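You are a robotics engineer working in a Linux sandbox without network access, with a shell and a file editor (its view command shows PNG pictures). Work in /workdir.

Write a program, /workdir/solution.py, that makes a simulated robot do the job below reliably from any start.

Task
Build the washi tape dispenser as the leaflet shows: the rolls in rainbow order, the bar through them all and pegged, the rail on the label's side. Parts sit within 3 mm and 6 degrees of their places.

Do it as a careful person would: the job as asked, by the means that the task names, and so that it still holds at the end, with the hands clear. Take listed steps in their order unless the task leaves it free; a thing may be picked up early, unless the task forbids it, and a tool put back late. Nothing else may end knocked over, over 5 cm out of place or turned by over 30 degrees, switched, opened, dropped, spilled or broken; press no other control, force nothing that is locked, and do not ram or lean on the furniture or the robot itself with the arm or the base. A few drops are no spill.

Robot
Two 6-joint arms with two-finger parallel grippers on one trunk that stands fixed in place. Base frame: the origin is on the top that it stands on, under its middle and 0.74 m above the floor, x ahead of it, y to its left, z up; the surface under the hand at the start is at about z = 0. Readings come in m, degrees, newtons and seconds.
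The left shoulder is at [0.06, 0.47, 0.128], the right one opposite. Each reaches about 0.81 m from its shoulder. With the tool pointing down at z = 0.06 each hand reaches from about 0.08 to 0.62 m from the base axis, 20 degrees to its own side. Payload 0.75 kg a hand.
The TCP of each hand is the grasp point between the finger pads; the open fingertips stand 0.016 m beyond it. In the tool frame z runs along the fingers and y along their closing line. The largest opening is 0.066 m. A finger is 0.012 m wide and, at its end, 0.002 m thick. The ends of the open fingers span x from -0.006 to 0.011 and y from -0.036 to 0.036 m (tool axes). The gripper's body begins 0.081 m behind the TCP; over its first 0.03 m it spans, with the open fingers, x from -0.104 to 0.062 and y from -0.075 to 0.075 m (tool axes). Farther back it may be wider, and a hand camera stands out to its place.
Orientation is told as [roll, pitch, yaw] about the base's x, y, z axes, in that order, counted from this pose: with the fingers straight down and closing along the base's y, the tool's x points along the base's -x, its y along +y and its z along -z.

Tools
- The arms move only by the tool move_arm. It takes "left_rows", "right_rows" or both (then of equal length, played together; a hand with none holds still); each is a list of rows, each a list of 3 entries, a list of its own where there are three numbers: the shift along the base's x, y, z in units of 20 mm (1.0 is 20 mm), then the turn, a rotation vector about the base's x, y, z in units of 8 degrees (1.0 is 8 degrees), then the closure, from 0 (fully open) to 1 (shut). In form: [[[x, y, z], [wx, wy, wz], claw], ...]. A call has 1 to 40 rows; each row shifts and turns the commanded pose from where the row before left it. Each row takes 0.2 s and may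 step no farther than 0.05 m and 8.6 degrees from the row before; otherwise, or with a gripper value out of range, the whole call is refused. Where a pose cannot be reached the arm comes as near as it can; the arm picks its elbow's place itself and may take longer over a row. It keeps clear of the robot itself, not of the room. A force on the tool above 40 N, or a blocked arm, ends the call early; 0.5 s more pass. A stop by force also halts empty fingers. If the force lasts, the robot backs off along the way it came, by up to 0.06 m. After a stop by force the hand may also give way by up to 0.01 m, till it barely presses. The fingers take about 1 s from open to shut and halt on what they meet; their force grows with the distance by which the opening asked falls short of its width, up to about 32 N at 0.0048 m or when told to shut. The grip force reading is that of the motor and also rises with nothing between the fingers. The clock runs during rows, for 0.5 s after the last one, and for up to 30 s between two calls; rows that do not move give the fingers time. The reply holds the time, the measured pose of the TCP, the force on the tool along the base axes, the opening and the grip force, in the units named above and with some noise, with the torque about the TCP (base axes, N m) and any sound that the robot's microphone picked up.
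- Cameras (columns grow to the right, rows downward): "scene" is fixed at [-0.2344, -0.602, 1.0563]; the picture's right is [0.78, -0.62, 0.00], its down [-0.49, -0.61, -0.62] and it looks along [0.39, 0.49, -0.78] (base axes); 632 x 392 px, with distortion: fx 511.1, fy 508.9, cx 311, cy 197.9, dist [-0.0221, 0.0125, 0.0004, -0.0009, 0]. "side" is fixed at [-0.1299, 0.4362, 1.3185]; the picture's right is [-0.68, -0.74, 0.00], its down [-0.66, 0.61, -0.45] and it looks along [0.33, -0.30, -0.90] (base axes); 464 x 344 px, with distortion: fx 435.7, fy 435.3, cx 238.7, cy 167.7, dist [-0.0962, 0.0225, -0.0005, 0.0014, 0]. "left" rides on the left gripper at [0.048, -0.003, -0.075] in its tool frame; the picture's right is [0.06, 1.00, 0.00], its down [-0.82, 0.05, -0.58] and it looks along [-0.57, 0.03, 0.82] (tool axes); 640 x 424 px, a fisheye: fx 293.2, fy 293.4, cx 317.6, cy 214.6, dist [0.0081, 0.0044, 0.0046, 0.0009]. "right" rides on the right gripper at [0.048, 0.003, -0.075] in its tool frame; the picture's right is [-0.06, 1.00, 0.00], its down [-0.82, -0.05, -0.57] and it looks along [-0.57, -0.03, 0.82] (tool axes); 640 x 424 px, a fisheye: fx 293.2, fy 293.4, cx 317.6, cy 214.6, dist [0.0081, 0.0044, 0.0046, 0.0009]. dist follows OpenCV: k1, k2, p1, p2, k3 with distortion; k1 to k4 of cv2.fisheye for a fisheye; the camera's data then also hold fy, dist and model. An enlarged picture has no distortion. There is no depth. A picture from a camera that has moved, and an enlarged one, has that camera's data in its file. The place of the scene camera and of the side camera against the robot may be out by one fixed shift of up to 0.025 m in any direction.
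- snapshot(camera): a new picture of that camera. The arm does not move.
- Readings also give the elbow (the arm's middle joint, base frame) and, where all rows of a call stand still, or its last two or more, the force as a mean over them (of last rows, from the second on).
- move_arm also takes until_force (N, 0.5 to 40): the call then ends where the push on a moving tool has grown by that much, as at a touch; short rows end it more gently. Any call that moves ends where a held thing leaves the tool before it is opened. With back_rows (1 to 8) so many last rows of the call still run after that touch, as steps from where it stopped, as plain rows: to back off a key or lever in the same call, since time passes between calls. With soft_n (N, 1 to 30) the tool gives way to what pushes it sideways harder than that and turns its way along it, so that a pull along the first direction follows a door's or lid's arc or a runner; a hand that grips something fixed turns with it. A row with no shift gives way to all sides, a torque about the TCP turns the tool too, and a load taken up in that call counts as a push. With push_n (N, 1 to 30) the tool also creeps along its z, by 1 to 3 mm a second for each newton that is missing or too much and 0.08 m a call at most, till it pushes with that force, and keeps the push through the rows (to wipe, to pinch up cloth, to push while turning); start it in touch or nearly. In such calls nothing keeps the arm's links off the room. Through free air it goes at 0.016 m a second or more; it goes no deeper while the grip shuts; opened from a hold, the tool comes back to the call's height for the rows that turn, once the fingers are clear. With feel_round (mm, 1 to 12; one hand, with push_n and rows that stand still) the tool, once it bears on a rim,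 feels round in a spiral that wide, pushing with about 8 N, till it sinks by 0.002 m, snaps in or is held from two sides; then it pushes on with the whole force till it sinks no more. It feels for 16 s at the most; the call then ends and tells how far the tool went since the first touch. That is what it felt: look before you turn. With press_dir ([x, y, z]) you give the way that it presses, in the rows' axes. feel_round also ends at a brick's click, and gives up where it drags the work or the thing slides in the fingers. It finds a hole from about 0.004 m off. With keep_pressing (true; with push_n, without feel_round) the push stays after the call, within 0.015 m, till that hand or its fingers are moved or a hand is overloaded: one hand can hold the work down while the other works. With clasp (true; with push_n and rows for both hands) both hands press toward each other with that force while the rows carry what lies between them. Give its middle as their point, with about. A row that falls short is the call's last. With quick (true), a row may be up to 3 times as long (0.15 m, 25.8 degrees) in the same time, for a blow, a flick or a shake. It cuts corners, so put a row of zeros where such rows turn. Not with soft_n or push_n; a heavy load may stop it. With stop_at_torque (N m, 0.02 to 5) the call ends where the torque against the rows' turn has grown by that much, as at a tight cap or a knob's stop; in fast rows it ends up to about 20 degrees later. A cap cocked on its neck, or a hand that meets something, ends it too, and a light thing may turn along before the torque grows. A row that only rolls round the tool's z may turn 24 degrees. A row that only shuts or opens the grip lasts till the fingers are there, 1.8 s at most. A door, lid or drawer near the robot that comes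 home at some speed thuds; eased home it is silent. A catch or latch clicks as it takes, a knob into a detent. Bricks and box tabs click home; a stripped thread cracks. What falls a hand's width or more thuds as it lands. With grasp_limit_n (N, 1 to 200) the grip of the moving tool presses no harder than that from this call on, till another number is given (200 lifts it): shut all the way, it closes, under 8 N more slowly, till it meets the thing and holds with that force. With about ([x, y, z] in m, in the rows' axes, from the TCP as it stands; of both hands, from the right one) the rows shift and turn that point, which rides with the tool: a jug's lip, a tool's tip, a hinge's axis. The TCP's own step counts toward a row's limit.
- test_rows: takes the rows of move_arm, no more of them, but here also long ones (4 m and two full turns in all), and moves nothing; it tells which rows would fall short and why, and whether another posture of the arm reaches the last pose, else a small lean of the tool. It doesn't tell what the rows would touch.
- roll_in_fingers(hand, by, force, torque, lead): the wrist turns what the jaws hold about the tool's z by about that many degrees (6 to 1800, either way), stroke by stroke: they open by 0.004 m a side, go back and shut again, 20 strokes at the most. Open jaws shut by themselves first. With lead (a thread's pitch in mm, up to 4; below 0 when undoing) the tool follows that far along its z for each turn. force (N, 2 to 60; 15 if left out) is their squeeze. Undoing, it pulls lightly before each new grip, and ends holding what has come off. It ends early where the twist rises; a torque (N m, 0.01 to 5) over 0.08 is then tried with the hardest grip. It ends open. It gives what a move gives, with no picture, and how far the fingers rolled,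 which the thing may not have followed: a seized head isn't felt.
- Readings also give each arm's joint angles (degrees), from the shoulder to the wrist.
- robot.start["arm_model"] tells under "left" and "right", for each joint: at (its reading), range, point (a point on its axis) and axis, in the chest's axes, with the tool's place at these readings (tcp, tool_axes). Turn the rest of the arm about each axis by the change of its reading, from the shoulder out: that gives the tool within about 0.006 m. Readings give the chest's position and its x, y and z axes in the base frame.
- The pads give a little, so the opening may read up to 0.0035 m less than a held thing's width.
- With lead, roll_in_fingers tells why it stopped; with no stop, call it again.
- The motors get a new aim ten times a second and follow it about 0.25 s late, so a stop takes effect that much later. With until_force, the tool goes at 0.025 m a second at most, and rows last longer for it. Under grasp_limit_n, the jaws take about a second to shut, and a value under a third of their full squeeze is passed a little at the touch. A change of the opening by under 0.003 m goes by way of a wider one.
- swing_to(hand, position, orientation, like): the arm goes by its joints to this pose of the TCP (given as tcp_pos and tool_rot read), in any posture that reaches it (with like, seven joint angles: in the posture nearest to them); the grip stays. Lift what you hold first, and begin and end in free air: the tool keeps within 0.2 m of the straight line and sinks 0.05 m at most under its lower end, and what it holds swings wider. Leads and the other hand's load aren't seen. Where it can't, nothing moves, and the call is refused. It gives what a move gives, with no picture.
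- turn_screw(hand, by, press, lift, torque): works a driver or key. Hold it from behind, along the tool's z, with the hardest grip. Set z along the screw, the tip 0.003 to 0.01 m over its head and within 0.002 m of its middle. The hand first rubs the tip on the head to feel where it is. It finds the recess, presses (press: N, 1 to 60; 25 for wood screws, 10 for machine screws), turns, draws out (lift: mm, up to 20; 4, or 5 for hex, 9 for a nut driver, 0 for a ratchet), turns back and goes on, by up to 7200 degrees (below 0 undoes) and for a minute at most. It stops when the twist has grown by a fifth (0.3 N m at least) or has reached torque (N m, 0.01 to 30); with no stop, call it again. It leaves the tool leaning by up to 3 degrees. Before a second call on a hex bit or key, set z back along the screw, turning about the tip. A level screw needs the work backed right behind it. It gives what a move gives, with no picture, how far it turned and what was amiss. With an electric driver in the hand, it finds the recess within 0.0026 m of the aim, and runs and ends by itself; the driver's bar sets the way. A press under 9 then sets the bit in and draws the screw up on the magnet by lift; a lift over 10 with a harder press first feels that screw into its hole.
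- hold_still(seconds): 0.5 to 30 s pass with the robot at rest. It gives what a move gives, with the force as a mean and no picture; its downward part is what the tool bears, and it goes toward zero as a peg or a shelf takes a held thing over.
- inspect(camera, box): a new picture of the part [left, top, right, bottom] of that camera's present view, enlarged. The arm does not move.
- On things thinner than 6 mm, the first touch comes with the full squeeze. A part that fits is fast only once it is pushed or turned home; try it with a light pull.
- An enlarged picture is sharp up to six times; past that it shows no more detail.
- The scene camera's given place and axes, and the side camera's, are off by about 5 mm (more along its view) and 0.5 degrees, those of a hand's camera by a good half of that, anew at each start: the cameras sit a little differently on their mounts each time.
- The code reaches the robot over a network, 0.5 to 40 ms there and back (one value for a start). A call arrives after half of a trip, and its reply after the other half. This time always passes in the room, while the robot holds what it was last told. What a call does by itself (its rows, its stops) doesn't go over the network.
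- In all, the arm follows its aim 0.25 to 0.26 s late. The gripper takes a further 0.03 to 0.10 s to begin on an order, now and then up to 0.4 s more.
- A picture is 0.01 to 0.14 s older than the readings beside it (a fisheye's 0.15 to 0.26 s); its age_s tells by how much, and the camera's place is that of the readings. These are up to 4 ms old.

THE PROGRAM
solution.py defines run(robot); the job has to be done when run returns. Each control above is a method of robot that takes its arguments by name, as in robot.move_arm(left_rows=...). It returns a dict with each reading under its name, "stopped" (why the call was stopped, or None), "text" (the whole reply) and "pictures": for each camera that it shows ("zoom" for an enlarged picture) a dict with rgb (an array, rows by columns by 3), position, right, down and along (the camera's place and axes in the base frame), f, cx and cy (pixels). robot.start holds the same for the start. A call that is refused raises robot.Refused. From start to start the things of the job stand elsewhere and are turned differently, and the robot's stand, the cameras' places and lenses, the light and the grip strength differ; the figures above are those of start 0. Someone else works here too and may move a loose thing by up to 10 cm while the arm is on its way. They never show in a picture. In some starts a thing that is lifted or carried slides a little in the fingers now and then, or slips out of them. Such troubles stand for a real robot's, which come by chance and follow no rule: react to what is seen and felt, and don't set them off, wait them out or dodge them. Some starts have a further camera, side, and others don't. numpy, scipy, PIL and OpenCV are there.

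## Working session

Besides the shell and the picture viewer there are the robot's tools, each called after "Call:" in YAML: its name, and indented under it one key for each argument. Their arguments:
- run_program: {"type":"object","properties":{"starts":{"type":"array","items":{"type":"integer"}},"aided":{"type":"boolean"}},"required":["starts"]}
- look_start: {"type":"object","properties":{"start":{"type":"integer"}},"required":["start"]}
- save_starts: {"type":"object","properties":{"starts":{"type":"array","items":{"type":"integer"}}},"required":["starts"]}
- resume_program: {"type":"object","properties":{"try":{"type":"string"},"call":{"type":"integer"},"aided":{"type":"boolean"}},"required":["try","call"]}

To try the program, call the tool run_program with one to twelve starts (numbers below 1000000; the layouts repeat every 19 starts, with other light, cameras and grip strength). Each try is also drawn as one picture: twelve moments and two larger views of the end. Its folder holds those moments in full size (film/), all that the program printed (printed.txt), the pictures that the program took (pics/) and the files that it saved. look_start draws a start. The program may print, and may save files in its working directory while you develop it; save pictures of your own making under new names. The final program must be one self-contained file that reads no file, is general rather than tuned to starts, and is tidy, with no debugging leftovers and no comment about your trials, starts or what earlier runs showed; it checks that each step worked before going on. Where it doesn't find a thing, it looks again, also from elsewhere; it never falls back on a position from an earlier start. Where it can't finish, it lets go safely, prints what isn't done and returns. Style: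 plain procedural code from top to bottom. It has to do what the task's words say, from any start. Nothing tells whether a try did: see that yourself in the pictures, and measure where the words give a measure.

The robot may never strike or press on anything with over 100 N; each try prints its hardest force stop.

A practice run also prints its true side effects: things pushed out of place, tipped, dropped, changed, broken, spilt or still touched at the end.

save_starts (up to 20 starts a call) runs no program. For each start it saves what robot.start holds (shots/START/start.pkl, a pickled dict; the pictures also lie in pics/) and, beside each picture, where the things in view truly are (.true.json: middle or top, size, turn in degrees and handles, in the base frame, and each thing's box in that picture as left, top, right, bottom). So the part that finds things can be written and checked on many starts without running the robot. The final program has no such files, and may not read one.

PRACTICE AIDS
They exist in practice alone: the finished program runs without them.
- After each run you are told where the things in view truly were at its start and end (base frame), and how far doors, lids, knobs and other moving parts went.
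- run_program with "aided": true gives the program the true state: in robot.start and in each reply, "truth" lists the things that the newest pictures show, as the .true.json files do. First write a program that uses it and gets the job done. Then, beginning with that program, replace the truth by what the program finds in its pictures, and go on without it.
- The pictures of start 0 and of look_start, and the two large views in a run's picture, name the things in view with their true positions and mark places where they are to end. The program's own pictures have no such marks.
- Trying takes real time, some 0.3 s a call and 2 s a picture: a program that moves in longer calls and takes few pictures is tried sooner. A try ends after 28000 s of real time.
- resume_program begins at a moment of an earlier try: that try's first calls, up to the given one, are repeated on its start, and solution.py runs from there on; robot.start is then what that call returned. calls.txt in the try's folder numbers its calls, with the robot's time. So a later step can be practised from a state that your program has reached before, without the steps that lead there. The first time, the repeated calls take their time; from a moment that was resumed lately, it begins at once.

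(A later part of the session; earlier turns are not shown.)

```bash
cd /workdir && cat src/e_vision.py src/f_find.py
```

```text
# ---------------------------------------------------------------- pictures and colours

TONE_LOW, TONE_STEP, TONE_COUNT = np.array([-1.0, -1.8, -2.8]), np.array([0.025, 0.025, 0.2]), (104, 120, 20)


def make_palette():
    """For each material, a table of how likely each tone is to be of it."""
    tones = TONE_LOW + TONE_STEP * (np.indices(TONE_COUNT).reshape(3, -1).T + 0.5)
    density = {name: (1 + np.sum(((tones - mean) / deviation) ** 2, 1) / 8) ** -5.5 / np.prod(deviation)
               for name, (mean, deviation) in MATERIALS.items()}
    total = sum(density.values()) + 0.3
    alike = {'brass': density['yellow'] + 0.8 * density['orange'], 'yellow': density['brass'],
             'orange': 0.8 * density['brass']}
    return {name: (density[name] / (total - alike.get(name, 0))).astype(np.float32) for name in density}


def tones_of(rgb):
    light = np.log(rgb + np.float32(6))
    return np.stack([light[..., 0] - light[..., 1], light[..., 2] - light[..., 1], light[..., 1]], -1)


def table_tone(views):
    """The tone of the green table top in one camera's views, which sets that camera's white balance."""
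    tones = np.vstack([tones_of(view.rgb[::6, ::6]).reshape(-1, 3) for view in views])
    tones = tones[(tones[:, 2] > 4) & (tones[:, 0] + tones[:, 1] < -0.2) & (tones[:, 0] < 0.05)]
    middle = np.median(tones, 0)
    for reach in (0.12, 0.08, 0.05):
        middle = np.median(tones[np.linalg.norm(tones[:, :2] - middle[:2], axis=1) < reach], 0)
    return middle


def make_view(job, arm, picture):
    return Record(arm=arm, rgb=cv2.GaussianBlur(np.float32(picture['rgb']), (0, 0), 0.7), f=picture['f'],
                  centre=np.array([picture['cx'], picture['cy']]), joints=[each.q for each in job.arms],
                  eye=world(arm.camera)[:3, 3], cells=None)


def likeness(job, view, material):
    """How likely each pixel is to show the material."""
    if view.cells is None:
        cells = (tones_of(cv2.GaussianBlur(view.rgb, (0, 0), 0.8)) - view.arm.table - TONE_LOW) / TONE_STEP
        view.cells = np.ravel_multi_index(tuple(np.moveaxis(cells.astype(int), -1, 0)), TONE_COUNT, mode='clip')
    return job.palette[material][view.cells]


def project(view, points):
    return view.centre + view.f * points[..., :2] / np.maximum(points[..., 2:], 1)


def in_frame(view, points, border=0):
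    pixels = project(view, points)
    return (points[..., 2] > 10) & np.all((pixels > border) & (pixels < np.array(view.rgb.shape[1::-1]) - 1 - border), -1)


def sample(image, pixels):
    pixels = np.float32(pixels)
    return cv2.remap(image, pixels[..., 0], pixels[..., 1], cv2.INTER_LINEAR, borderMode=cv2.BORDER_REPLICATE)


def blockers_of(job, view, thing):
    """All that may hide a thing, as (shape, pose in the camera, margin)."""
    to_camera = inverse(world(view.arm.camera))
    blockers = [(each.shape, to_camera @ world(each), 0.5) for each in found_things(job) if each is not thing]
    blockers += [(shape, to_camera @ T, 8) for shape, T in job.fixtures.values()]
    for arm in job.arms:
        tool, margin = to_camera @ world(arm.tool), 0.5 if arm is view.arm else 2.5
        blockers += [(shape, T, margin) for shape, T in fingers_at(tool, arm.width)]
        if arm is not view.arm:
            blockers.append((PALM, tool, 8))
    return blockers


def unblocked(points, blockers):
    """Which points, given in the camera's frame, it can see."""
    free = np.ones(len(points), bool)
    rays = unit(points)
    for shape, T, margin in blockers:
        middle = apply(T, shape.middle)
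        near = free & (middle @ middle - np.maximum(rays @ middle, 0) ** 2 < (shape.radius + margin) ** 2)
        if near.any():
            back = inverse(T)
            free[near] = ~hidden_by(shape, back[:3, 3], apply(back, points[near]), margin)
    return free


# ---------------------------------------------------------------- fitting a shape's edges to a picture

SWELL = 0.2


def visible_edges(view, thing, T, blockers):
    """The edge points that show at the pose T in the camera: their pixels, outward normals and how a step of
    the pose moves them. Of some things only the top counts, as their sides lie in shade or mirror what is near."""
    rows, eye = thing.shape.edges, inverse(T)[:3, 3]
    fronts = [np.sum((eye - rows[:, :3]) * rows[:, k:k + 3], 1) > 0 for k in (6, 9)]
    if thing.top_only:
        up = (world(view.arm.camera) @ T)[2, :3]
        fronts = [front & (rows[:, k:k + 3] @ up > 0.6) for front, k in zip(fronts, (6, 9))]
    outline = fronts[0] != fronts[1]
    points = apply(T, rows[:, :3])
    shown = (outline | fronts[0] & (np.sum(rows[:, 6:9] * rows[:, 9:12], 1) < 0.6)) & in_frame(view, points, 4)
    shown[shown] = ~hidden_by(thing.shape, eye, rows[shown, :3])
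    shown[shown] = unblocked(points[shown], blockers)
    rows, points = rows[shown], points[shown]
    pixels = project(view, points)
    along = unit(project(view, points + 0.1 * rows[:, 3:6] @ T[:3, :3].T) - pixels)
    normals = np.c_[along[:, 1], -along[:, 0]]
    front, back = (np.where(fronts[k][shown, None], rows[:, 6:9], rows[:, 9:12]) for k in (0, 1))
    outward = unit(back - front * np.sum(front * back, 1, keepdims=True))
    normals[np.sum((project(view, points + 0.1 * outward @ T[:3, :3].T) - pixels) * normals, 1) < 0] *= -1
    scale = view.f / points[:, 2]
    slope = scale[:, None] * np.c_[normals, -np.sum(normals * points[:, :2], 1) / points[:, 2]] @ T[:3, :3]
    length = rows[:, 12] * np.linalg.norm(np.cross(rows[:, 3:6], unit(eye - rows[:, :3])), axis=1)
    return Record(pixels=pixels, normals=normals, along=along, outline=outline[shown], scale=scale, length=length,
                  J=np.c_[slope, np.cross(rows[:, :3], slope)])


def edge_matches(view, edges, reach, like):
    """For each edge point the best four steps in the picture along its normal: their offsets and weights."""
    offsets = np.arange(-reach - 3, reach + 4.0)
    pixels = edges.pixels[:, None] + edges.normals[:, None] * offsets[:, None]
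    profile = np.sqrt(sum(sample(view.rgb, pixels + k * edges.along[:, None]) for k in (-1.5, 0, 1.5)) / 3 + 10)
    change = profile[:, 2:] - profile[:, :-2]
    grey = change.mean(2)
    steep = np.sqrt(grey ** 2 + 3 * np.sum((change - grey[..., None]) ** 2, 2))
    before, here, after = steep[:, 1:-3], steep[:, 2:-2], steep[:, 3:-1]
    at = offsets[3:-3] + np.clip(0.5 * (before - after) / np.minimum(before - 2 * here + after, -1e-6), -0.5, 0.5)
    own = sample(like, pixels)
    inside, outside = own[:, :-6], own[:, 6:]
    weight = ((here >= before) & (here > after)) * np.clip((here - 0.1) / 0.4, 0, 1)
    weight *= np.where(edges.outline[:, None], (0.1 + 0.9 * inside) * (1 - 0.65 * outside),
                       0.3 * np.minimum(inside, outside))
    best = np.argsort(-weight, 1)[:, :4]
    return np.take_along_axis(at, best, 1), np.take_along_axis(weight, best, 1)


def best_start(edges, at, weight, cov, blur):
    """Of many steps drawn from the prior, the one that puts most edge points near a match."""
    draws = np.random.default_rng(0).normal(size=(1500, 6)) * np.linspace(0, 1.7, 1500)[:, None] ** 0.5
    steps = draws @ np.linalg.cholesky(cov).T
    some = slice(None, None, len(at) // 120 + 1)
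    miss = np.float32(at[some] - (steps @ edges.J[some].T)[..., None]) / np.float32(blur)
    votes = (np.float32(weight[some]) / (1 + miss ** 2)).max(2) @ edges.length[some] / edges.length[some].sum()
    return steps[np.argmax(votes - 0.002 * np.sum(draws ** 2, 1))]


def fit_edges(job, view, thing, prior, cov, blockers):
    """Fits a thing's pose in the camera to the picture, from coarse to fine. None if too little of it shows.
    Blur and rounded edges swell or shrink an outline, so that is fitted too, lest it be taken for distance."""
    like, T = likeness(job, view, thing.material), prior
    cov = cov + spread(0.02, 0.02)
    firmness, reach = block_diag(np.linalg.inv(cov), SWELL ** -2), None
    for stage in range(6):
        edges = visible_edges(view, thing, T, blockers)
        if edges.length[edges.outline].sum() < 12:
            return None
        widest = 3 * np.sqrt(np.sum(edges.J @ cov * edges.J, 1).max())
        reach = int(np.clip(widest, 5, 80)) if stage == 0 else max(reach // 3, 3)
        at, weight = edge_matches(view, edges, reach, like)
        noise, J = np.hypot(0.5, 0.12 * edges.scale), np.c_[edges.J, edges.outline * edges.scale]
        gone, step = np.r_[step_of(inverse(prior) @ T), 0], np.zeros(7)
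        if stage == 0 and reach > 6:
            step[:6] = best_start(edges, at, weight, cov, reach / 8)
        for blur in np.geomspace(reach / 4, reach / 12, 6):
            sigma = np.hypot(noise, blur)[:, None]
            miss = at - (J @ step)[:, None]
            share = weight * np.exp(-0.5 * (miss / sigma) ** 2)
            share /= share.sum(1, keepdims=True) + 0.06
            trust = share * (edges.length / 4)[:, None] / np.minimum(sigma, 3) ** 2
            information = (J.T * trust.sum(1)) @ J
            pull = J.T @ np.sum(trust * miss, 1) + information @ (gone + step)
            step = np.linalg.solve(information + firmness, pull) - gone
        T = prior @ nudge((gone + step)[:6])
        if reach == 3:
            break
    rim, met = edges.length * edges.outline, share.sum(1)
    inside, outside = sample(like, edges.pixels[:, None] + edges.normals[:, None] * np.array([[-2.5], [3]])).T
    free = np.c_[np.eye(6), -information[:6, 6] / (information[6, 6] + (SWELL * edges.scale.mean()) ** -2)]
    free *= min(1, edges.scale.mean() / 3) ** 2
    return Record(T=T, information=free @ information[:, :6], pull=free @ pull, length=rim.sum(),
                  strain=(gone + step)[:6] @ firmness[:6, :6] @ (gone + step)[:6], support=rim @ met / rim.sum(),
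                  colour=rim @ inside / rim.sum(), contrast=rim @ (inside - outside) / rim.sum(),
                  evidence=edges.length @ (met - 0.5) + rim @ (inside - 0.5))


# ---------------------------------------------------------------- following and finding things

def take_view(job, arm, half=0.55, middle=None):
    """An enlarged picture from a hand's camera; half is half its side, in tangents from its middle."""
    lens = arm.lens
    x, y = (0, -1) if middle is None else middle
    y = max(min(y, 0.86 - half), half - 0.88)
    rays = np.array([[[x - half, y], [x + half, y]]], float)
    K = np.array([[lens['f'], 0, lens['cx']], [0, lens['fy'], lens['cy']], [0, 0, 1]])
    ends = cv2.fisheye.distortPoints(rays, K, np.array(lens['dist'], float))[0]
    box = [ends[0, 0], ends[:, 1].mean() - 10, ends[1, 0], ends[:, 1].mean() + 10]
    reply = job.robot.inspect(camera=arm.side, box=[round(value) for value in box])
    return make_view(job, arm, reply['pictures']['zoom'])


def recall(job, view):
    for arm, q in zip(job.arms, view.joints):
        set_joints(job, arm, q)


def is_good(fit):
    return fit is not None and fit.support > 0.55 and fit.colour > (0.25 if fit.support > 0.72 else 0.45)


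def slacks_of(job, thing):
    """How far a thing may have shifted unseen: as a rule, and at the worst."""
    for arm in job.arms:
        if thing.parent is arm.tool:
            pads = world(arm.tool) @ PADS
            return [doubt_in(pads, thing, (0.4, 0.05, 0.4), (0.3, 0.8, 0.2)),
                    doubt_in(pads, thing, (4, 0.3, 4), (2, 9, 2))]
    swing = np.degrees(4 / thing.shape.radius)
    if thing.parent is not None:
        return [spread(0.3, 0.1 * swing), spread(3, swing)]
    return [level_doubt(thing, (0.2, 0.2, 0.02), (0.02, 0.02, 0.12)),
            spread(5, swing) if thing.astray else level_doubt(thing, (5, 5, 0.1), (0.1, 0.1, swing))]


def track(job, view, thing):
    """Corrects a thing's pose from a view if it fits well. Returns the fit, or None if the view can't tell."""
    T, H = relative(job, thing, view.arm.camera)
    if not in_frame(view, apply(T, thing.shape.points)).any():
        return None
    blockers, best = blockers_of(job, view, thing), None
    for slack in slacks_of(job, thing):
        fit = fit_edges(job, view, thing, T, H @ job.cov @ H.T + slack, blockers)
        if fit is None or fit.length < 0.8 * thing.shape.radius:
            break
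        fit.slack, strained = slack, (best or fit).strain > 20
        if best is None or (fit.evidence > best.evidence + (-0.04 if strained else 0.12) * best.length
                            and fit.support > (0.65 if is_good(best) else 0.6)):
            best = fit
        if not strained and (is_good(fit) and fit.support > 0.85 or fit.length < 2 * thing.shape.radius):
            break
    if is_good(best):
        loosen(job, thing, best.slack)
        absorb(job, H, best, thing.rough)
        return best
    return best if best is not None and best.length > 2 * thing.shape.radius else None


def seat_camera(job, view):
    """Learns how a camera sits on its hand from the fingertips in its picture."""
    shape = make_shape([apply(T, finger.solids[0]) for finger, T in fingers_at(shift(), view.arm.width)], pitch=1)
    shape.edges = shape.edges[shape.edges[:, 2] > -25]
    T, H = relative(job, view.arm.tool, view.arm.camera)
    fit = fit_edges(job, view, Record(shape=shape, material='black', top_only=False), T, H @ job.cov @ H.T, [])
    if fit is not None and fit.support > 0.7:
        absorb(job, H, fit)
        return True
    return False


def rival_fits(job, view, thing):
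    """Fits of a thing as it is believed to lie and turned in each way that looks nearly the same."""
    T, H = relative(job, thing, view.arm.camera)
    cov, blockers = H @ job.cov @ H.T + spread(0.3, 0.2), blockers_of(job, view, thing)
    return [fit_edges(job, view, thing, T @ twin, adjoint(inverse(twin)) @ cov @ adjoint(inverse(twin)).T, blockers)
            for twin in [shift(), *thing.twins]]


def turn_over(job, thing, twin):
    """Renames a thing's axes without changing what is known of its pose."""
    A = adjoint(inverse(twin))
    thing.T = thing.T @ twin
    job.cov[thing.at] = A @ job.cov[thing.at]
    job.cov[:, thing.at] = job.cov[:, thing.at] @ A.T


def choose_twin(job, views, thing):
    """Settles which way round a nearly symmetric thing lies. Says whether that is sure."""
    votes = np.r_[8.0 * thing.top_only, np.zeros(len(thing.twins))]
    for view in views if thing.twins else []:
        recall(job, view)
        if is_good(track(job, view, thing)):
            fits = rival_fits(job, view, thing)
            if all(fits):
                votes += [fit.evidence for fit in fits]
    turn_over(job, thing, [shift(), *thing.twins][np.argmax(votes)])
    return len(votes) < 3 or np.ptp(np.sort(votes)[-2:]) > 15


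MAP_CELL, MAP_CORNER, MAP_SIZE = 1.5, np.array([-120.0, -690.0]), (534, 830)


def on_table(view, image, beyond):
    """An image of a view thrown onto the table top, as a map."""
    T = inverse(world(view.arm.camera)) @ shift(*MAP_CORNER)
    K = np.array([[view.f, 0, view.centre[0]], [0, view.f, view.centre[1]], [0, 0, 1]])
    warp = K @ T[:3, [0, 1, 3]] * [MAP_CELL, MAP_CELL, 1]
    flat = cv2.warpPerspective(image, warp, MAP_SIZE, flags=cv2.INTER_LINEAR | cv2.WARP_INVERSE_MAP, borderValue=beyond)
    depth = warp[2, 0] * np.arange(MAP_SIZE[0]) + warp[2, 1] * np.arange(MAP_SIZE[1])[:, None] + warp[2, 2]
    return np.where((depth > 0) & (depth < 600), flat, np.float32(beyond))


def covered_by(view, bodies, margin):
    """The pixels of a view that a list of (shape, pose in the room) covers."""
    mask, to_camera = np.zeros(view.rgb.shape[:2], np.uint8), inverse(world(view.arm.camera))
    for shape, T in bodies:
        for corners in shape.solids:
            points = apply(to_camera @ T, corners)
            front, back = points[points[:, 2] > 5], points[points[:, 2] <= 5, None]
            if len(front):
                cuts = front + (back - front) * (front[:, 2:] - 5) / (front[:, 2:] - back[..., 2:])
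                pixels = project(view, np.vstack([front, *cuts]))
                cv2.fillConvexPoly(mask, cv2.convexHull(pixels.round().astype(np.int32)), 1)
    return cv2.dilate(mask, np.ones((2 * margin + 1,) * 2)) > 0


def stencil(thing, T, eye):
    """A thing's shadow on the table from the eye, as a filter for the map: its area counts, a rim round it
    counts against. Also gives where the filter's corner lies."""
    solids = [apply(T, corners) for corners in thing.shape.solids]
    if thing.top_only:
        top = max(corners[:, 2].max() for corners in solids)
        solids = [corners[corners[:, 2] > top - 1] for corners in solids if corners[:, 2].max() > top - 1]
    holes = [apply(T, corners) for corners, normal in thing.shape.outlines
             if T[:3, :3] @ normal @ (eye - apply(T, corners[0])) > 0]
    shadows = [(eye + (corners - eye) * eye[2] / (eye[2] - corners[:, 2:]))[:, :2] for corners in solids + holes]
    rim = 3 + int(thing.shape.radius / 30)
    corner = np.vstack(shadows).min(0) - rim * MAP_CELL
    mask = np.zeros(((np.vstack(shadows).max(0) - corner) / MAP_CELL + rim + 2).astype(int)[::-1], np.float32)
    for k, shadow in enumerate(shadows):
        cells = ((shadow - corner) / MAP_CELL).round().astype(np.int32)
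        cv2.fillConvexPoly(mask, cv2.convexHull(cells), int(k < len(solids)))
    ring = cv2.dilate(mask, np.ones((2 * rim + 1,) * 2)) - cv2.dilate(mask, np.ones((3, 3)))
    return mask / mask.sum() - ring / ring.sum(), corner


def best_place(flat, box, thing, T, eye):
    """Slides a thing over a box (left, top, width, height) of a map. Returns the best score and that pose."""
    weights, corner = stencil(thing, T, eye)
    size = np.array(weights.shape[::-1])
    extra = np.maximum(size - box[2:], size // 4) + 2
    window = cv2.getRectSubPix(flat, tuple((box[2:] + 2 * extra).tolist()), tuple((box[:2] + (box[2:] - 1) / 2).tolist()))
    _, score, _, at = cv2.minMaxLoc(cv2.matchTemplate(window, weights, cv2.TM_CCORR))
    moved = MAP_CORNER + MAP_CELL * (box[:2] - extra + at) - corner
    return score, shift(*moved * (1 - apply(T, thing.shape.middle)[2] / eye[2])) @ T


def guesses(job, view, thing):
    """Where a view has patches of the thing's colour and outline that no known thing accounts for."""
    mix_ups = [{thing.material}, {'brass', 'yellow'}, {'brass', 'orange'}]
    own, others = likeness(job, view, thing.material), [each for each in found_things(job) if each is not thing]
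    alike = [(each.shape, world(each)) for each in others if {each.material, thing.material} in mix_ups]
    for arm in job.arms:
        alike += fingers_at(world(arm.tool), arm.width) + [(PALM, world(arm.tool))] * (arm is not view.arm)
    hidden = covered_by(view, alike, 3) | covered_by(view, job.fixtures.values(), 20 if thing.top_only else 5)
    own = np.where(hidden, np.float32(0), own)
    hidden |= covered_by(view, [(each.shape, world(each)) for each in others], 0)
    flat, eye = on_table(view, np.maximum(own, np.float32(0.35) * hidden), 0.35), world(view.arm.camera)[:3, 3]
    patches = cv2.morphologyEx(np.uint8(flat > 0.55), cv2.MORPH_CLOSE, np.ones((5, 5)))
    _, _, boxes, middles = cv2.connectedComponentsWithStats(patches)
    least = 0.2 * np.prod(np.sort(thing.shape.high - thing.shape.low)[[0, 2]]) / MAP_CELL ** 2
    for k in 1 + np.argsort(-boxes[1:, 4])[:4]:
        for rest in thing.rests if boxes[k, 4] > least else []:
            spot = MAP_CORNER + MAP_CELL * middles[k]
            spot += (eye[:2] - spot) * apply(rest[0], thing.shape.middle)[2] / eye[2]
            tries = [best_place(flat, boxes[k, :4], thing, shift(*spot) @ turn(Z, yaw) @ rest[0], eye)
                     for yaw in np.arange(0, thing.yaws, np.clip(400 / thing.shape.radius, 4, 20))]
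            score, T = max(tries, key=lambda each: each[0])
            yield Record(score=score, T=T, view=view, rest=rest)


def assume(job, views, thing, guess):
    """Enters a thing where a guess has it and fits it to all views. Returns how well they bear it out."""
    recall(job, guess.view)
    height, tilt = np.maximum(guess.rest[1:], (15, 10)) if thing.astray else guess.rest[1:]
    put_frame(job, thing, None, guess.T)
    loosen(job, thing, level_doubt(thing, (0, 0, height), (tilt, tilt, 0)))
    T, H = relative(job, thing, guess.view.arm.camera)
    toward, ranging = unit(inverse(T)[:3, 3]), np.eye(6)
    ranging[:3, :3] = np.outer(toward, guess.T[2, :3]) / (toward @ guess.T[2, :3])
    cov = (ranging @ H @ job.cov @ H.T @ ranging.T
           + level_doubt(thing, (3, 3, 0), (0, 0, np.clip(500 / thing.shape.radius, 4, 20))))
    fit = fit_edges(job, guess.view, thing, T, cov, blockers_of(job, guess.view, thing))
    if not is_good(fit) or fit.length < 2 * thing.shape.radius or fit.colour < 0.45 or fit.contrast < 0.1:
        return 0
    loosen(job, thing, level_doubt(thing, (60, 60, 0), (0, 0, 20)))
    absorb(job, H, fit, thing.rough)
    evidence = fit.evidence
    for view in sorted(views, key=lambda view: (view.arm is not guess.view.arm,
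                                                np.abs(np.subtract(view.joints, guess.view.joints)).sum())):
        recall(job, view)
        fit = track(job, view, thing) if view is not guess.view else None
        evidence += fit.evidence if fit else 0
    double = any(each.shape is thing.shape and gap(world(each), world(thing))[0] < 0.5 * thing.shape.radius
                 for each in found_things(job))
    return 0 if double else evidence


def odds_of(job, thing, guess):
    """How much a thing is to be expected there: near where it was last, or else upright in its holder."""
    near = thing if thing.astray else job.things.get(thing.home)
    away = gap(guess.T, world(near))[0] if near and (near.found or near.astray) else 0
    return (0.25 + 1 / (1 + (away / 220) ** 4)) * (1.25 if guess.rest is thing.rests[0] else 1 - 0.003 * guess.rest[2])


def find(job, views, thing):
    """Looks for a thing in some views and enters it into the filter. True if it was found."""
    tries = []
    for view in views:
        recall(job, view)
        tries += [guess for guess in guesses(job, view, thing) if guess.score > 0.3]
    tries = sorted(tries, key=lambda guess: -guess.score * odds_of(job, thing, guess))[:3 + 2 * len(thing.rests)]
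    if thing.astray:
        tries += [Record(T=T, view=view, rest=thing.rests[0])
                  for T in (world(thing), world(job.things['base']) @ thing.seat) for view in views]
    before = best = saved_belief(job)
    most = thing.shape.radius / 2
    for guess in tries:
        evidence = odds_of(job, thing, guess) * assume(job, views, thing, guess)
        if evidence > most:
            most, best = evidence, saved_belief(job)
        restore_belief(job, before)
    restore_belief(job, best)
    thing.found, thing.known = best is not before, False
    if thing.found:
        choose_twin(job, views, thing)
    take_reading(job, job.reading)
    return thing.found


def find_leaflet(job, views):
    """The leaflet stands where no view shows the table."""
    table = 0
    for view in views:
        recall(job, view)
        table = np.maximum(table, on_table(view, cv2.blur(likeness(job, view, 'table'), (5, 5)), 0))
    leaflet, far_side = Record(shape=LEAFLET, top_only=False), np.array([320, 60, 214, 700])
    _, T = max((best_place(1 - table, far_side, leaflet, turn(Z, yaw), 1e6 * Z) for yaw in range(-126, -50, 4)),
               key=lambda each: each[0])
    job.fixtures['leaflet'] = (LEAFLET, T)
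    take_reading(job, job.reading)
```

```bash
cd /workdir && cat src/g_motion.py src/h_plan.py src/i_look.py
```

```text
# ---------------------------------------------------------------- moving the arms

FRICTION = np.array([0.03, 0.55, 0.45, 0.15, 0.2, 0.05]) * DEG


class Setback(Exception):
    """A step went wrong; the part in question is taken up anew."""


def take_reading(job, reading):
    job.reading = reading
    for arm in job.arms:
        set_joints(job, arm, joints_for(arm, read_pose(reading, arm.side)))
        arm.width = 1000 * reading[arm.side + '_gripper_width']


def rows_to(arm, aims):
    """The rows that take an arm's command through these poses."""
    rows = []
    for aim in aims:
        move, spin = aim[:3, 3] - arm.aim[:3, 3], rotvec(aim[:3, :3] @ arm.aim[:3, :3].T) / DEG
        count = int(max(np.linalg.norm(move) / 49, np.linalg.norm(spin) / 8.5)) + 1
        rows += [[(move / 20 / count).tolist(), (spin / 8 / count).tolist(), arm.claw]] * count
        arm.aim = aim
    return rows


def play(job, *moves):
    """Plays each (arm, aims) together; it is a setback if the robot stops."""
    rows = [rows_to(arm, aims) for arm, aims in moves]
    count = max(map(len, rows))
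    rows = {arm.side + '_rows': own + rows_to(arm, [arm.aim] * (count - len(own))) for (arm, _), own in zip(moves, rows)}
    for first in range(0, count, 40):
        take_reading(job, job.robot.move_arm(**{key: own[first:first + 40] for key, own in rows.items()}))
        if job.reading['stopped']:
            for arm, _ in moves:
                arm.aim = read_pose(job.reading, arm.side)
            raise Setback(job.reading['stopped'].split(';')[0])


def joints_to(arm, T):
    """The joint readings at which the tool truly has the pose T."""
    return joints_for(arm, T @ inverse(arm.tool.T)) - arm.offset


def follow(job, *moves, free=True):
    """Moves each (arm, joint path), leading every joint by its friction. In free air the sag is learnt."""
    leads = [FRICTION * np.clip(np.diff([arm.q, *path], axis=0) / (0.03 * DEG), -1, 1) for arm, path in moves]
    aims = [[forward(arm, q + arm.sag)[0] for q in path + lead] for (arm, path), lead in zip(moves, leads)]
    play(job, *((arm, own + own[-1:]) for (arm, _), own in zip(moves, aims)))
    for arm, path in moves:
        if np.abs(path[-1] - arm.q).max() > 8 * DEG:
            raise Setback(f'the {arm.side} arm fell short of its aim')
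        if free:
            arm.sag = np.clip(arm.sag + 0.7 * (path[-1] - arm.q), -4 * DEG, 4 * DEG)


def joint_line(arm, start, end, mm=40, degrees=7.5):
    """Joint angles on the straight way between two postures, in steps of the tool no larger than given."""
    poses = [forward(arm, q)[0] for q in np.linspace(start, end, 7)]
    steps = np.array([gap(A, B) for A, B in zip(poses, poses[1:])]) / (mm, degrees)
    return list(np.linspace(start, end, int(6 * steps.max()) + 2)[1:])


def slide(job, arm, goal, mm=12, free=True):
    """Moves the tool straight to a pose, by so many mm a row."""
    start = world(arm.tool)
    step = step_of(inverse(start) @ goal)
    count = int(max(np.linalg.norm(step[:3]) / mm, np.linalg.norm(step[3:]) / (5 * DEG))) + 1
    path = [joints_to(arm, start @ nudge(step * (k + 1) / count)) for k in range(count)]
    follow(job, (arm, np.clip(path, JOINT_LOW - 3 * DEG, JOINT_HIGH + 3 * DEG)), free=free)


def settle(job, arm, goal, point, mm, degrees, tries=7):
    """Brings the tool to a pose within these errors at a point of the room, about the room's axes.
    Joints stick and jump, so each try moves as few of them as will do. Says whether any try was needed."""
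    lever = apply(inverse(goal), point)
    allowed = np.r_[np.ones(3) * mm, np.ones(3) * degrees * DEG]
    for attempt in range(tries):
        T = world(arm.tool)
        error = np.r_[point - apply(T, lever), rotvec(goal[:3, :3] @ T[:3, :3].T)] / allowed
        if np.abs(error).max() < 1 + 0.12 * attempt:
            return attempt > 0
        J = adjoint(shift(*-apply(T, lever)) @ T) @ forward(arm, arm.q + arm.offset)[1] / allowed[:, None]
        uses = np.array(list(itertools.product((0, 1), repeat=6)))
        steps = np.linalg.pinv(J * uses[:, None], 1e-6) @ error * uses
        step = steps[np.argmin(np.sum((error - steps @ J.T) ** 2, 1) + uses @ [0.1, 0.4, 0.6, 0.3, 0.2, 0.15]
                               + np.sum((steps / (3 * DEG)) ** 2, 1))]
        slack = arm.q + arm.sag - np.array([0, 0.25 * DEG, 0, 0, 0, 0])
        wanted = arm.q + step
        play(job, (arm, [forward(arm, q)[0] for q in (slack, wanted + arm.sag + FRICTION * np.sign(step))]))
        arm.sag = np.clip(arm.sag + 0.8 * (wanted - arm.q), -4 * DEG, 4 * DEG)
    return True


def set_fingers(job, arm, width):
    arm.claw = float(np.clip(1 - width / OPENING, 0, 1))
    play(job, (arm, [arm.aim] * 2))


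def tool_looking(arm, eye, target, ahead):
    """The tool pose whose camera looks from eye at target, clear of the fingers, which lie toward ahead."""
    sight = unit(np.subtract(target, eye))
    right = unit(np.cross(ahead, sight))
    return pose(np.c_[right, np.cross(sight, right), sight], eye) @ turn(X, -25) @ inverse(arm.camera.T)


def home_joints(arm):
    return joints_for(arm, shift(260, arm.shoulder[1], 230) @ turn(Y, 180))


# ---------------------------------------------------------------- planning ways, views and grips

STANDOFF, LIFT = 70.0, 65.0


def obstacles(job, *but):
    things = [thing for thing in found_things(job) if not any(thing is each for each in but)]
    return [(thing.shape, world(thing)) for thing in things] + [*job.fixtures.values(), (WALL, shift())]


def body_of(arm, q):
    """The hand, the forearm and the load of an arm at these joint readings."""
    T = forward(arm, q + arm.offset)[0] @ arm.tool.T
    forearm = T @ shift(z=-HAND) @ turn(Z, -q[5] / DEG) @ turn(Y, -q[4] / DEG)
    return hand_at(T, arm.width) + [(FOREARM_TUBE, forearm)] + ([(arm.held.shape, T @ arm.held.T)] if arm.held else [])


def room_for(bodies, others):
    return clearance(bodies, others, min(FAR, lowest(bodies)))


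def detours(arm, start, end):
    """Lists of postures to go by, the shorter ones first."""
    up, home = np.array([0, -12, -4, 0, 0, 0]) * DEG, home_joints(arm)
    yield []
    for k in (1, 2):
        yield [(start + end) / 2 + k * up]
        yield [start + k * up, end + k * up]
    yield [start + up, home, end + up]
    for offsets in np.random.default_rng(0).normal(size=(60, 2, 6)) * [10, 12, 12, 15, 15, 25] * DEG:
        yield list(np.linspace(start, end, 7)[[1, 5]] + 1.5 * up + offsets)


def route(job, arm, end, margin=22):
    """A path of joint readings to a posture that keeps a margin from all things, but for its ends; or None."""
    other = other_arm(job, arm)
    others = obstacles(job, arm.held, other.held) + body_of(other, other.q)
    ends = [(q, room_for(body_of(arm, q), others) - 2) for q in (arm.q, end)]

    def is_free(q):
        least = min(margin, *(room + 2.3 * margin * np.abs(q - at).max() for at, room in ends))
        return room_for(body_of(arm, q), others) > least

    for detour in detours(arm, arm.q, end):
        corners = [arm.q, *(np.clip(q, JOINT_LOW, JOINT_HIGH) for q in detour), end]
        legs = list(zip(corners, corners[1:]))
        if all(is_free(q) for a, b in legs for q in joint_line(arm, a, b, 20)):
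            return [q for a, b in legs for q in joint_line(arm, a, b) + [b]][:-1]
    return None


def travel(job, arm, end):
    path = route(job, arm, end) or route(job, arm, end, 8)
    if path is None:
        raise Setback(f'the {arm.side} arm has no free way')
    follow(job, (arm, path))


def posture_costs(q):
    room = joint_room(q)
    return np.where(room > 1, np.maximum(18 - room, 0) ** 2 / 70, np.inf)


def cheapest(costs, count):
    """The indices of the lowest finite costs."""
    order = np.argsort(costs, axis=None, kind='stable')[:count]
    return [np.unravel_index(k, costs.shape) for k in order if np.isfinite(costs.flat[k])]


VIEWPOINTS = np.array([turn(Z, bearing) @ turn(Y, 90 + slope) @ shift(z=-distance) @ turn(Z, roll) @ turn(X, -22)
                       for distance in (150, 190, 240, 300, 380, 470) for bearing in range(0, 360, 20)
                       for slope in (25, 38, 52, 68) for roll in range(0, 360, 45)])


def viewpoint(job, arms, points, sides, distance, tried=(), busy=()):
    """One of the arms and a posture from which its camera sees the points well: from about that distance, from
    one of the wished sides but none that an eye has tried, and clear of the busy bodies. None if there is none."""
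    cameras, offsets, rated = shift(*points.mean(0)) @ VIEWPOINTS, VIEWPOINTS[:, :3, 3], []
    wish = (np.abs(np.linalg.norm(offsets, axis=1) - distance) / 110
            - 4 * (unit(offsets) @ unit(np.array(sides)).T).max(1)
            + sum(3 * (unit(offsets) @ unit(eye - points.mean(0)) > 0.85) for eye in tried))
    for arm in arms:
        other = other_arm(job, arm)
        others = obstacles(job, other.held) + body_of(other, other.q)
        q = joints_to(arm, cameras @ inverse(arm.camera.T))
        costs = wish + posture_costs(q) + 0.2 * np.abs(q - arm.q).max(1)
        clear = (k for k in cheapest(costs, 500) if room_for(body_of(arm, q[k]), [*others, *busy]) > 28)
        for k in itertools.islice(clear, 60):
            back = inverse(cameras[k])
            seen = unblocked(apply(back, points), [(shape, back @ T, -0.5) for shape, T in others])
            rated.append(Record(cost=costs[k] - 5 * seen.mean(), arm=arm, q=q[k]))
    rated.sort(key=lambda each: each.cost)
    return next((each for each in rated[:3] + rated[3::4] if route(job, each.arm, each.q)), None)


def crowding(tool, grip, way, others):
    """The cost of how near a hand comes to other things at a grip, on its way there and with its load."""
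    fingers = fingers_at(tool, opening_for(grip)) + fingers_at(tool, grip.width)
    if lowest(fingers) < 0.2 or lowest([(PALM, tool)]) < 10:
        return np.inf
    carried = [shift(*way * k) @ tool for k in np.linspace(0, 1, int(np.linalg.norm(way) / 45) + 2)[1:]]
    near = clearance(fingers + [finger for T in carried for finger in fingers_at(T, grip.width)], others, 8)
    if near < 1:
        return np.inf
    far = clearance([(PALM, T) for T in [tool, tool @ shift(z=-STANDOFF), *carried]], others, 24)
    return (8 - near) ** 2 / 16 + (24 - far) ** 2 / 60 if far > 7 else np.inf


def hold_costs(job, thing, grips, poses, way):
    """For each arm, pose of a thing and grip, the cost of holding it there and carrying it along a way."""
    tools = np.array(poses)[:, None] @ np.array([grip.T for grip in grips])
    lean, costs = np.arccos(np.clip(-tools[..., 2, 2], -1, 1)) / DEG, []
    for arm in job.arms:
        q = joints_to(arm, np.array([tools, shift(*way) @ tools, tools @ shift(z=-STANDOFF)]))
        fit = (lean < 70) & (np.abs(tools[..., 2, 1]) < 0.6) & (np.abs(q - q[0]).max((0, -1)) < 60 * DEG)
        costs.append(np.where(fit, posture_costs(q).max(0), np.inf))
    costs = np.array(costs) + (lean / 40) ** 2 + 5 * np.abs(tools[..., 2, 1]) + [grip.cost for grip in grips]
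    others, known = obstacles(job, thing), {}
    for k, n in np.argwhere(np.isfinite(costs).any(0)):
        key = (tools[k, n].round(2) + 0.0).tobytes()
        if key not in known:
            known[key] = crowding(tools[k, n], grips[n], way, others)
        costs[:, k, n] += known[key]
    return costs


def placing_costs(job, step, grips):
    """For each way in, arm, way round of the part and grip, the cost of putting a part in its place."""
    part, seat = step.part, seat_of(step)
    costs = []
    for way in step.ways:
        out = along_base(step, way * step.start)
        blocked = clearance([(part.shape, shift(*out) @ seat)], obstacles(job, part)) < 3
        costs.append(hold_costs(job, part, grips, seat @ np.array(part.same), out) + (np.inf if blocked else 0))
    return np.array(costs)


def handover_costs(given, taken):
    """A guess at how well each of some grips can hand a part over to each of others."""
    def apart(depth, first=0, second=0):
        return cdist(*([apply(grip.T, (3, s * grip.width / 2, depth)) for grip in grips]
                       for grips, s in ((given, first), (taken, second))))

    angle = np.arccos(np.clip(np.inner(*([grip.T[:3, 2] for grip in grips] for grips in (given, taken))), -1, 1)) / DEG
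    pads = np.min([apart(10, *sides) for sides in itertools.product(BOTH, BOTH)], 0)
    knuckles, palms = apart(-40), apart(-100)
    costs = 4 + (np.maximum(angle - 110, 0) / 25) ** 2 + (np.maximum(185 - palms, 0) / 25) ** 2
    return np.where((pads > 13) & (knuckles > 60) & (palms > 130), costs + np.maximum(25 - pads, 0) / 4, np.inf)


MEETINGS = np.array([shift(x, y, z) @ turn(Y, back) @ turn(X, over) @ turn(Z, skew)
                     for x in (190, 260, 330) for y in (-70, 0, 70) for z in (120, 170, 230)
                     for back in (-25, 0, 25, 50, 75) for over in (-20, 0, 20) for skew in (-20, 0, 20)])


def meeting(job, part, giver, given, taken):
    """The giver's joint readings at which the other hand can take a part from it. None if there are none."""
    if clearance(hand_at(given.T, opening_for(given)) + fingers_at(given.T, given.width),
                 hand_at(taken.T, opening_for(taken)) + fingers_at(taken.T, taken.width), 5) < 2.5:
        return None
    if clearance([(PALM, given.T)], [(PALM, taken.T)]) < 15:
        return None
    left, right = (taken.T, given.T) if giver.number else (given.T, taken.T)
    y = unit(apply(left, -HAND * Z) - apply(right, -HAND * Z))
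    z = unit(np.cross(y, np.cross(y, left[:3, 2] + right[:3, 2] + 0.01 * left[:3, 0])))
    poses = MEETINGS @ inverse(pose(np.c_[np.cross(y, z), y, z], (given.T[:3, 3] + taken.T[:3, 3]) / 2))
    q = np.array([joints_to(arm, poses @ grip.T @ shift(z=-back))
                  for arm, grip in ((giver, given), (other_arm(job, giver), taken)) for back in (0, STANDOFF)])
    others = obstacles(job, part)
    for k in cheapest(2 * posture_costs(q).max(0) + MEETINGS[:, 2, 3] / 100 + 0.3 * np.abs(q[..., 3]).max(0), 80):
        hands = [body for grip in (given, taken) for back in (0, STANDOFF)
                 for body in hand_at(poses[k] @ grip.T @ shift(z=-back), OPENING)]
        if room_for(hands + [(part.shape, poses[k])], others) > 28:
            return q[0][k]
    return None


def grip_values(job, step):
    """For none, one and two handovers to come, each arm and each grip: the cost of getting the part placed."""
    values, pairs = [placing_costs(job, step, step.part.grips).min((0, 2))], handover_costs(*[step.part.grips] * 2)
    for _ in range(2):
        values.append((pairs + values[-1][::-1, None]).min(2) + [grip.cost for grip in step.part.grips])
    return np.array(values)


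def next_handover(job, part, giver, given, values):
    """The best grip for the other hand, given the values still open, and the giver's posture for it, or None."""
    taker = other_arm(job, giver)
    for left, n in cheapest(handover_costs([given], part.grips) + values[:, taker.number], 30):
        q = meeting(job, part, giver, given, part.grips[n])
        if q is not None and (left == 0 or next_handover(job, part, taker, part.grips[n], values[:left])):
            return part.grips[n], q
    return None


def first_grip(job, part, values, way):
    """The arm and the grip to pick a part up with: one that leads to its place, or else any."""
    picks = hold_costs(job, part, part.grips, [world(part)], way)[:, 0]
    for left, a, n in cheapest(values + picks, 60):
        if left == 0 or next_handover(job, part, job.arms[a], part.grips[n], values[:left]):
            return job.arms[a], part.grips[n]
    for a, n in cheapest(picks, 1):
        return job.arms[a], part.grips[n]
    raise Setback(f'no hand can get at the {part.name}')


def resting_place(job, arm):
    """A pose for what a hand holds on a free spot of the table, between the arms if that can be."""
    part, others = arm.held, obstacles(job, arm.held)
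    lying = [shift(z=1.5 - lowest([(part.shape, rest @ same)])) @ turn(Z, yaw) @ rest @ same
             for rest, _, _ in part.rests[:2] for same in [*part.same, *part.twins] for yaw in range(0, 360, 30)]
    spots = np.array(list(itertools.product(range(140, 520, 40), range(-400, 401, 40))))
    for spot in spots[np.argsort(np.linalg.norm(spots - (260, 0), axis=1))]:
        if clearance([(part.shape, shift(*spot) @ T) for T in lying[:6]], others) >= FAR:
            poses = shift(*spot) @ np.array(lying)
            for k, _ in cheapest(hold_costs(job, part, [present_grip(arm)], poses, Z * LIFT)[arm.number], 1):
                return poses[k]
    raise Setback(f'there is no room to lay the {part.name} down')


# ---------------------------------------------------------------- looking round

SURVEY = ((140, 300, 520), (140, 290, 370), (140, 200, 230), (140, 130, 90),
          (410, 200, 110), (410, 220, 240), (410, 290, 370), (410, 300, 520))


def free_arms(job):
    return [arm for arm in job.arms if not arm.held]


def go_home(job, arm):
    if not arm.held:
        arm.claw = 0.0
    if np.abs(arm.q - home_joints(arm)).max() > 5 * DEG:
        travel(job, arm, home_joints(arm))


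def views_of(job, arms, spot, reach):
    """Once the arms are at rest, their views of what lies within reach of a spot."""
    take_reading(job, job.robot.hold_still(seconds=0.5))
    views = []
    for arm in arms:
        x, y, z = apply(inverse(world(arm.camera)), spot)
        views.append(take_view(job, arm, np.clip(reach / abs(z), 0.2, 0.9), np.clip((x / z, y / z), -0.6, 0.6)))
    return views


def go_and_see(job, points, sides, distance, reach, earlier=()):
    """Takes a free hand's camera to where it sees the points anew. Returns that view in a list, or no view."""
    point = viewpoint(job, free_arms(job), points, sides, distance, [view.eye for view in earlier])
    if point is None:
        return []
    travel(job, point.arm, point.q)
    return views_of(job, [point.arm], points.mean(0), reach)


def survey(job):
    """Views of the whole table from both hands."""
    views = []
    for y, x, to in SURVEY:
        tools = [tool_looking(arm, (x, s * y, 335), (to, s * y, 0), X) for arm, s in zip(job.arms, (1, -1))]
        follow(job, *((arm, joint_line(arm, arm.q, joints_to(arm, T))) for arm, T in zip(job.arms, tools)))
        views += [take_view(job, arm, 0.9) for arm in job.arms]
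    follow(job, *((arm, joint_line(arm, arm.q, home_joints(arm))) for arm in job.arms))
    return views


def tracks(job, views, thing):
    """The fits of a thing in those of some views that can tell."""
    fits = []
    for view in views:
        recall(job, view)
        fits.append(track(job, view, thing))
    return [fit for fit in fits if fit]


def miss_thing(job, thing):
    """Enters a thing as missing; a part may then lie in any way, also on other things."""
    attach(job, thing, None)
    thing.found, thing.astray = False, thing.is_part


def review(job, views):
    """Follows the loose things through some views and looks for those that are not where they were."""
    for thing in sorted(found_things(job), key=lambda thing: -thing.shape.radius):
        fits = tracks(job, views, thing) if thing.parent is None else []
        if fits and not any(map(is_good, fits)):
            miss_thing(job, thing)
    for thing in 2 * list(job.things.values()):
        if not thing.found:
            find(job, views, thing)
    take_reading(job, job.reading)


def search(job, thing):
    """Looks for a missing thing where it was last, then at its holder, then all over the table."""
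    for spot in [world(each)[:3, 3] for each in (thing, job.things.get(thing.home)) if each]:
        if spot.any() and not thing.found:
            views = []
            for side in (Y, -Y):
                views += go_and_see(job, circle(60, 25, 8, spot), [Z + 0.3 * side], 280, 220, views)
            review(job, views)
    if not thing.found and len(free_arms(job)) == 2:
        for arm in job.arms:
            go_home(job, arm)
        review(job, survey(job))
    if not thing.found:
        raise Setback(f'the {thing.name} is not to be seen')


def lose(job, thing):
    miss_thing(job, thing)
    raise Setback(f'the {thing.name} is not where it was')


def find_label(job, base):
    """Turns the base's axes so that its brass label faces -y."""
    brass = {}
    for s in BOTH:
        label = block(range(-30, 31, 5), [41 * s], (11, 13, 15))
        for view in go_and_see(job, apply(world(base), label), [s * world(base)[:3, 1] + 0.8 * Z], 190, 110):
            if not is_good(track(job, view, base)):
                lose(job, base)
            points = apply(relative(job, base, view.arm.camera)[0], label)
            if s * unit(relative(job, view.arm.camera, base)[0][:3, 3] - label.mean(0))[1] > 0.4:
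                brass[s] = sample(likeness(job, view, 'brass'), project(view, points)[None]).mean()
    lead = brass.get(1, 0.2) - brass.get(-1, 0.2)
    if abs(lead) < 0.08:
        raise Setback('the label is not to be seen')
    if lead > 0:
        turn_over(job, base, turn(Z, 180))


def examine(job, part):
    """Looks at a part from near and from several sides, till it is sure how the part lies."""
    T, views, good = world(part), [], 0
    face = T[:3, np.argmin(part.shape.high - part.shape.low)] * (0.8 if part.shape is CHEEK else 0.3)
    for s in 2 * BOTH:
        new = go_and_see(job, apply(T, part.shape.points[::5]), [Z + s * face], 170, part.shape.radius + 50, views)
        good += sum(map(is_good, tracks(job, new, part)))
        views += new
        if good > 1 and choose_twin(job, views, part):
            return
        if len(views) > 1 and not good:
            break
    lose(job, part)


def get_to_know(job, thing):
    """Finds a thing if need be and sees from near how it lies."""
    if not thing.found:
        search(job, thing)
    if not thing.known:
        (examine if thing.is_part else find_label)(job, thing)
    thing.known = True


def get_bearings(job):
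    views = survey(job)
    for arm in job.arms:
        arm.table = table_tone([view for view in views if view.arm is arm])
        seat_camera(job, take_view(job, arm, 0.45, (0, -0.2)))
    find_leaflet(job, views)
    review(job, views)
    find_leaflet(job, views)
    for thing in found_things(job):
        thing.known = thing.shape is ROLL and abs(world(thing)[2, 2]) < 0.1
```

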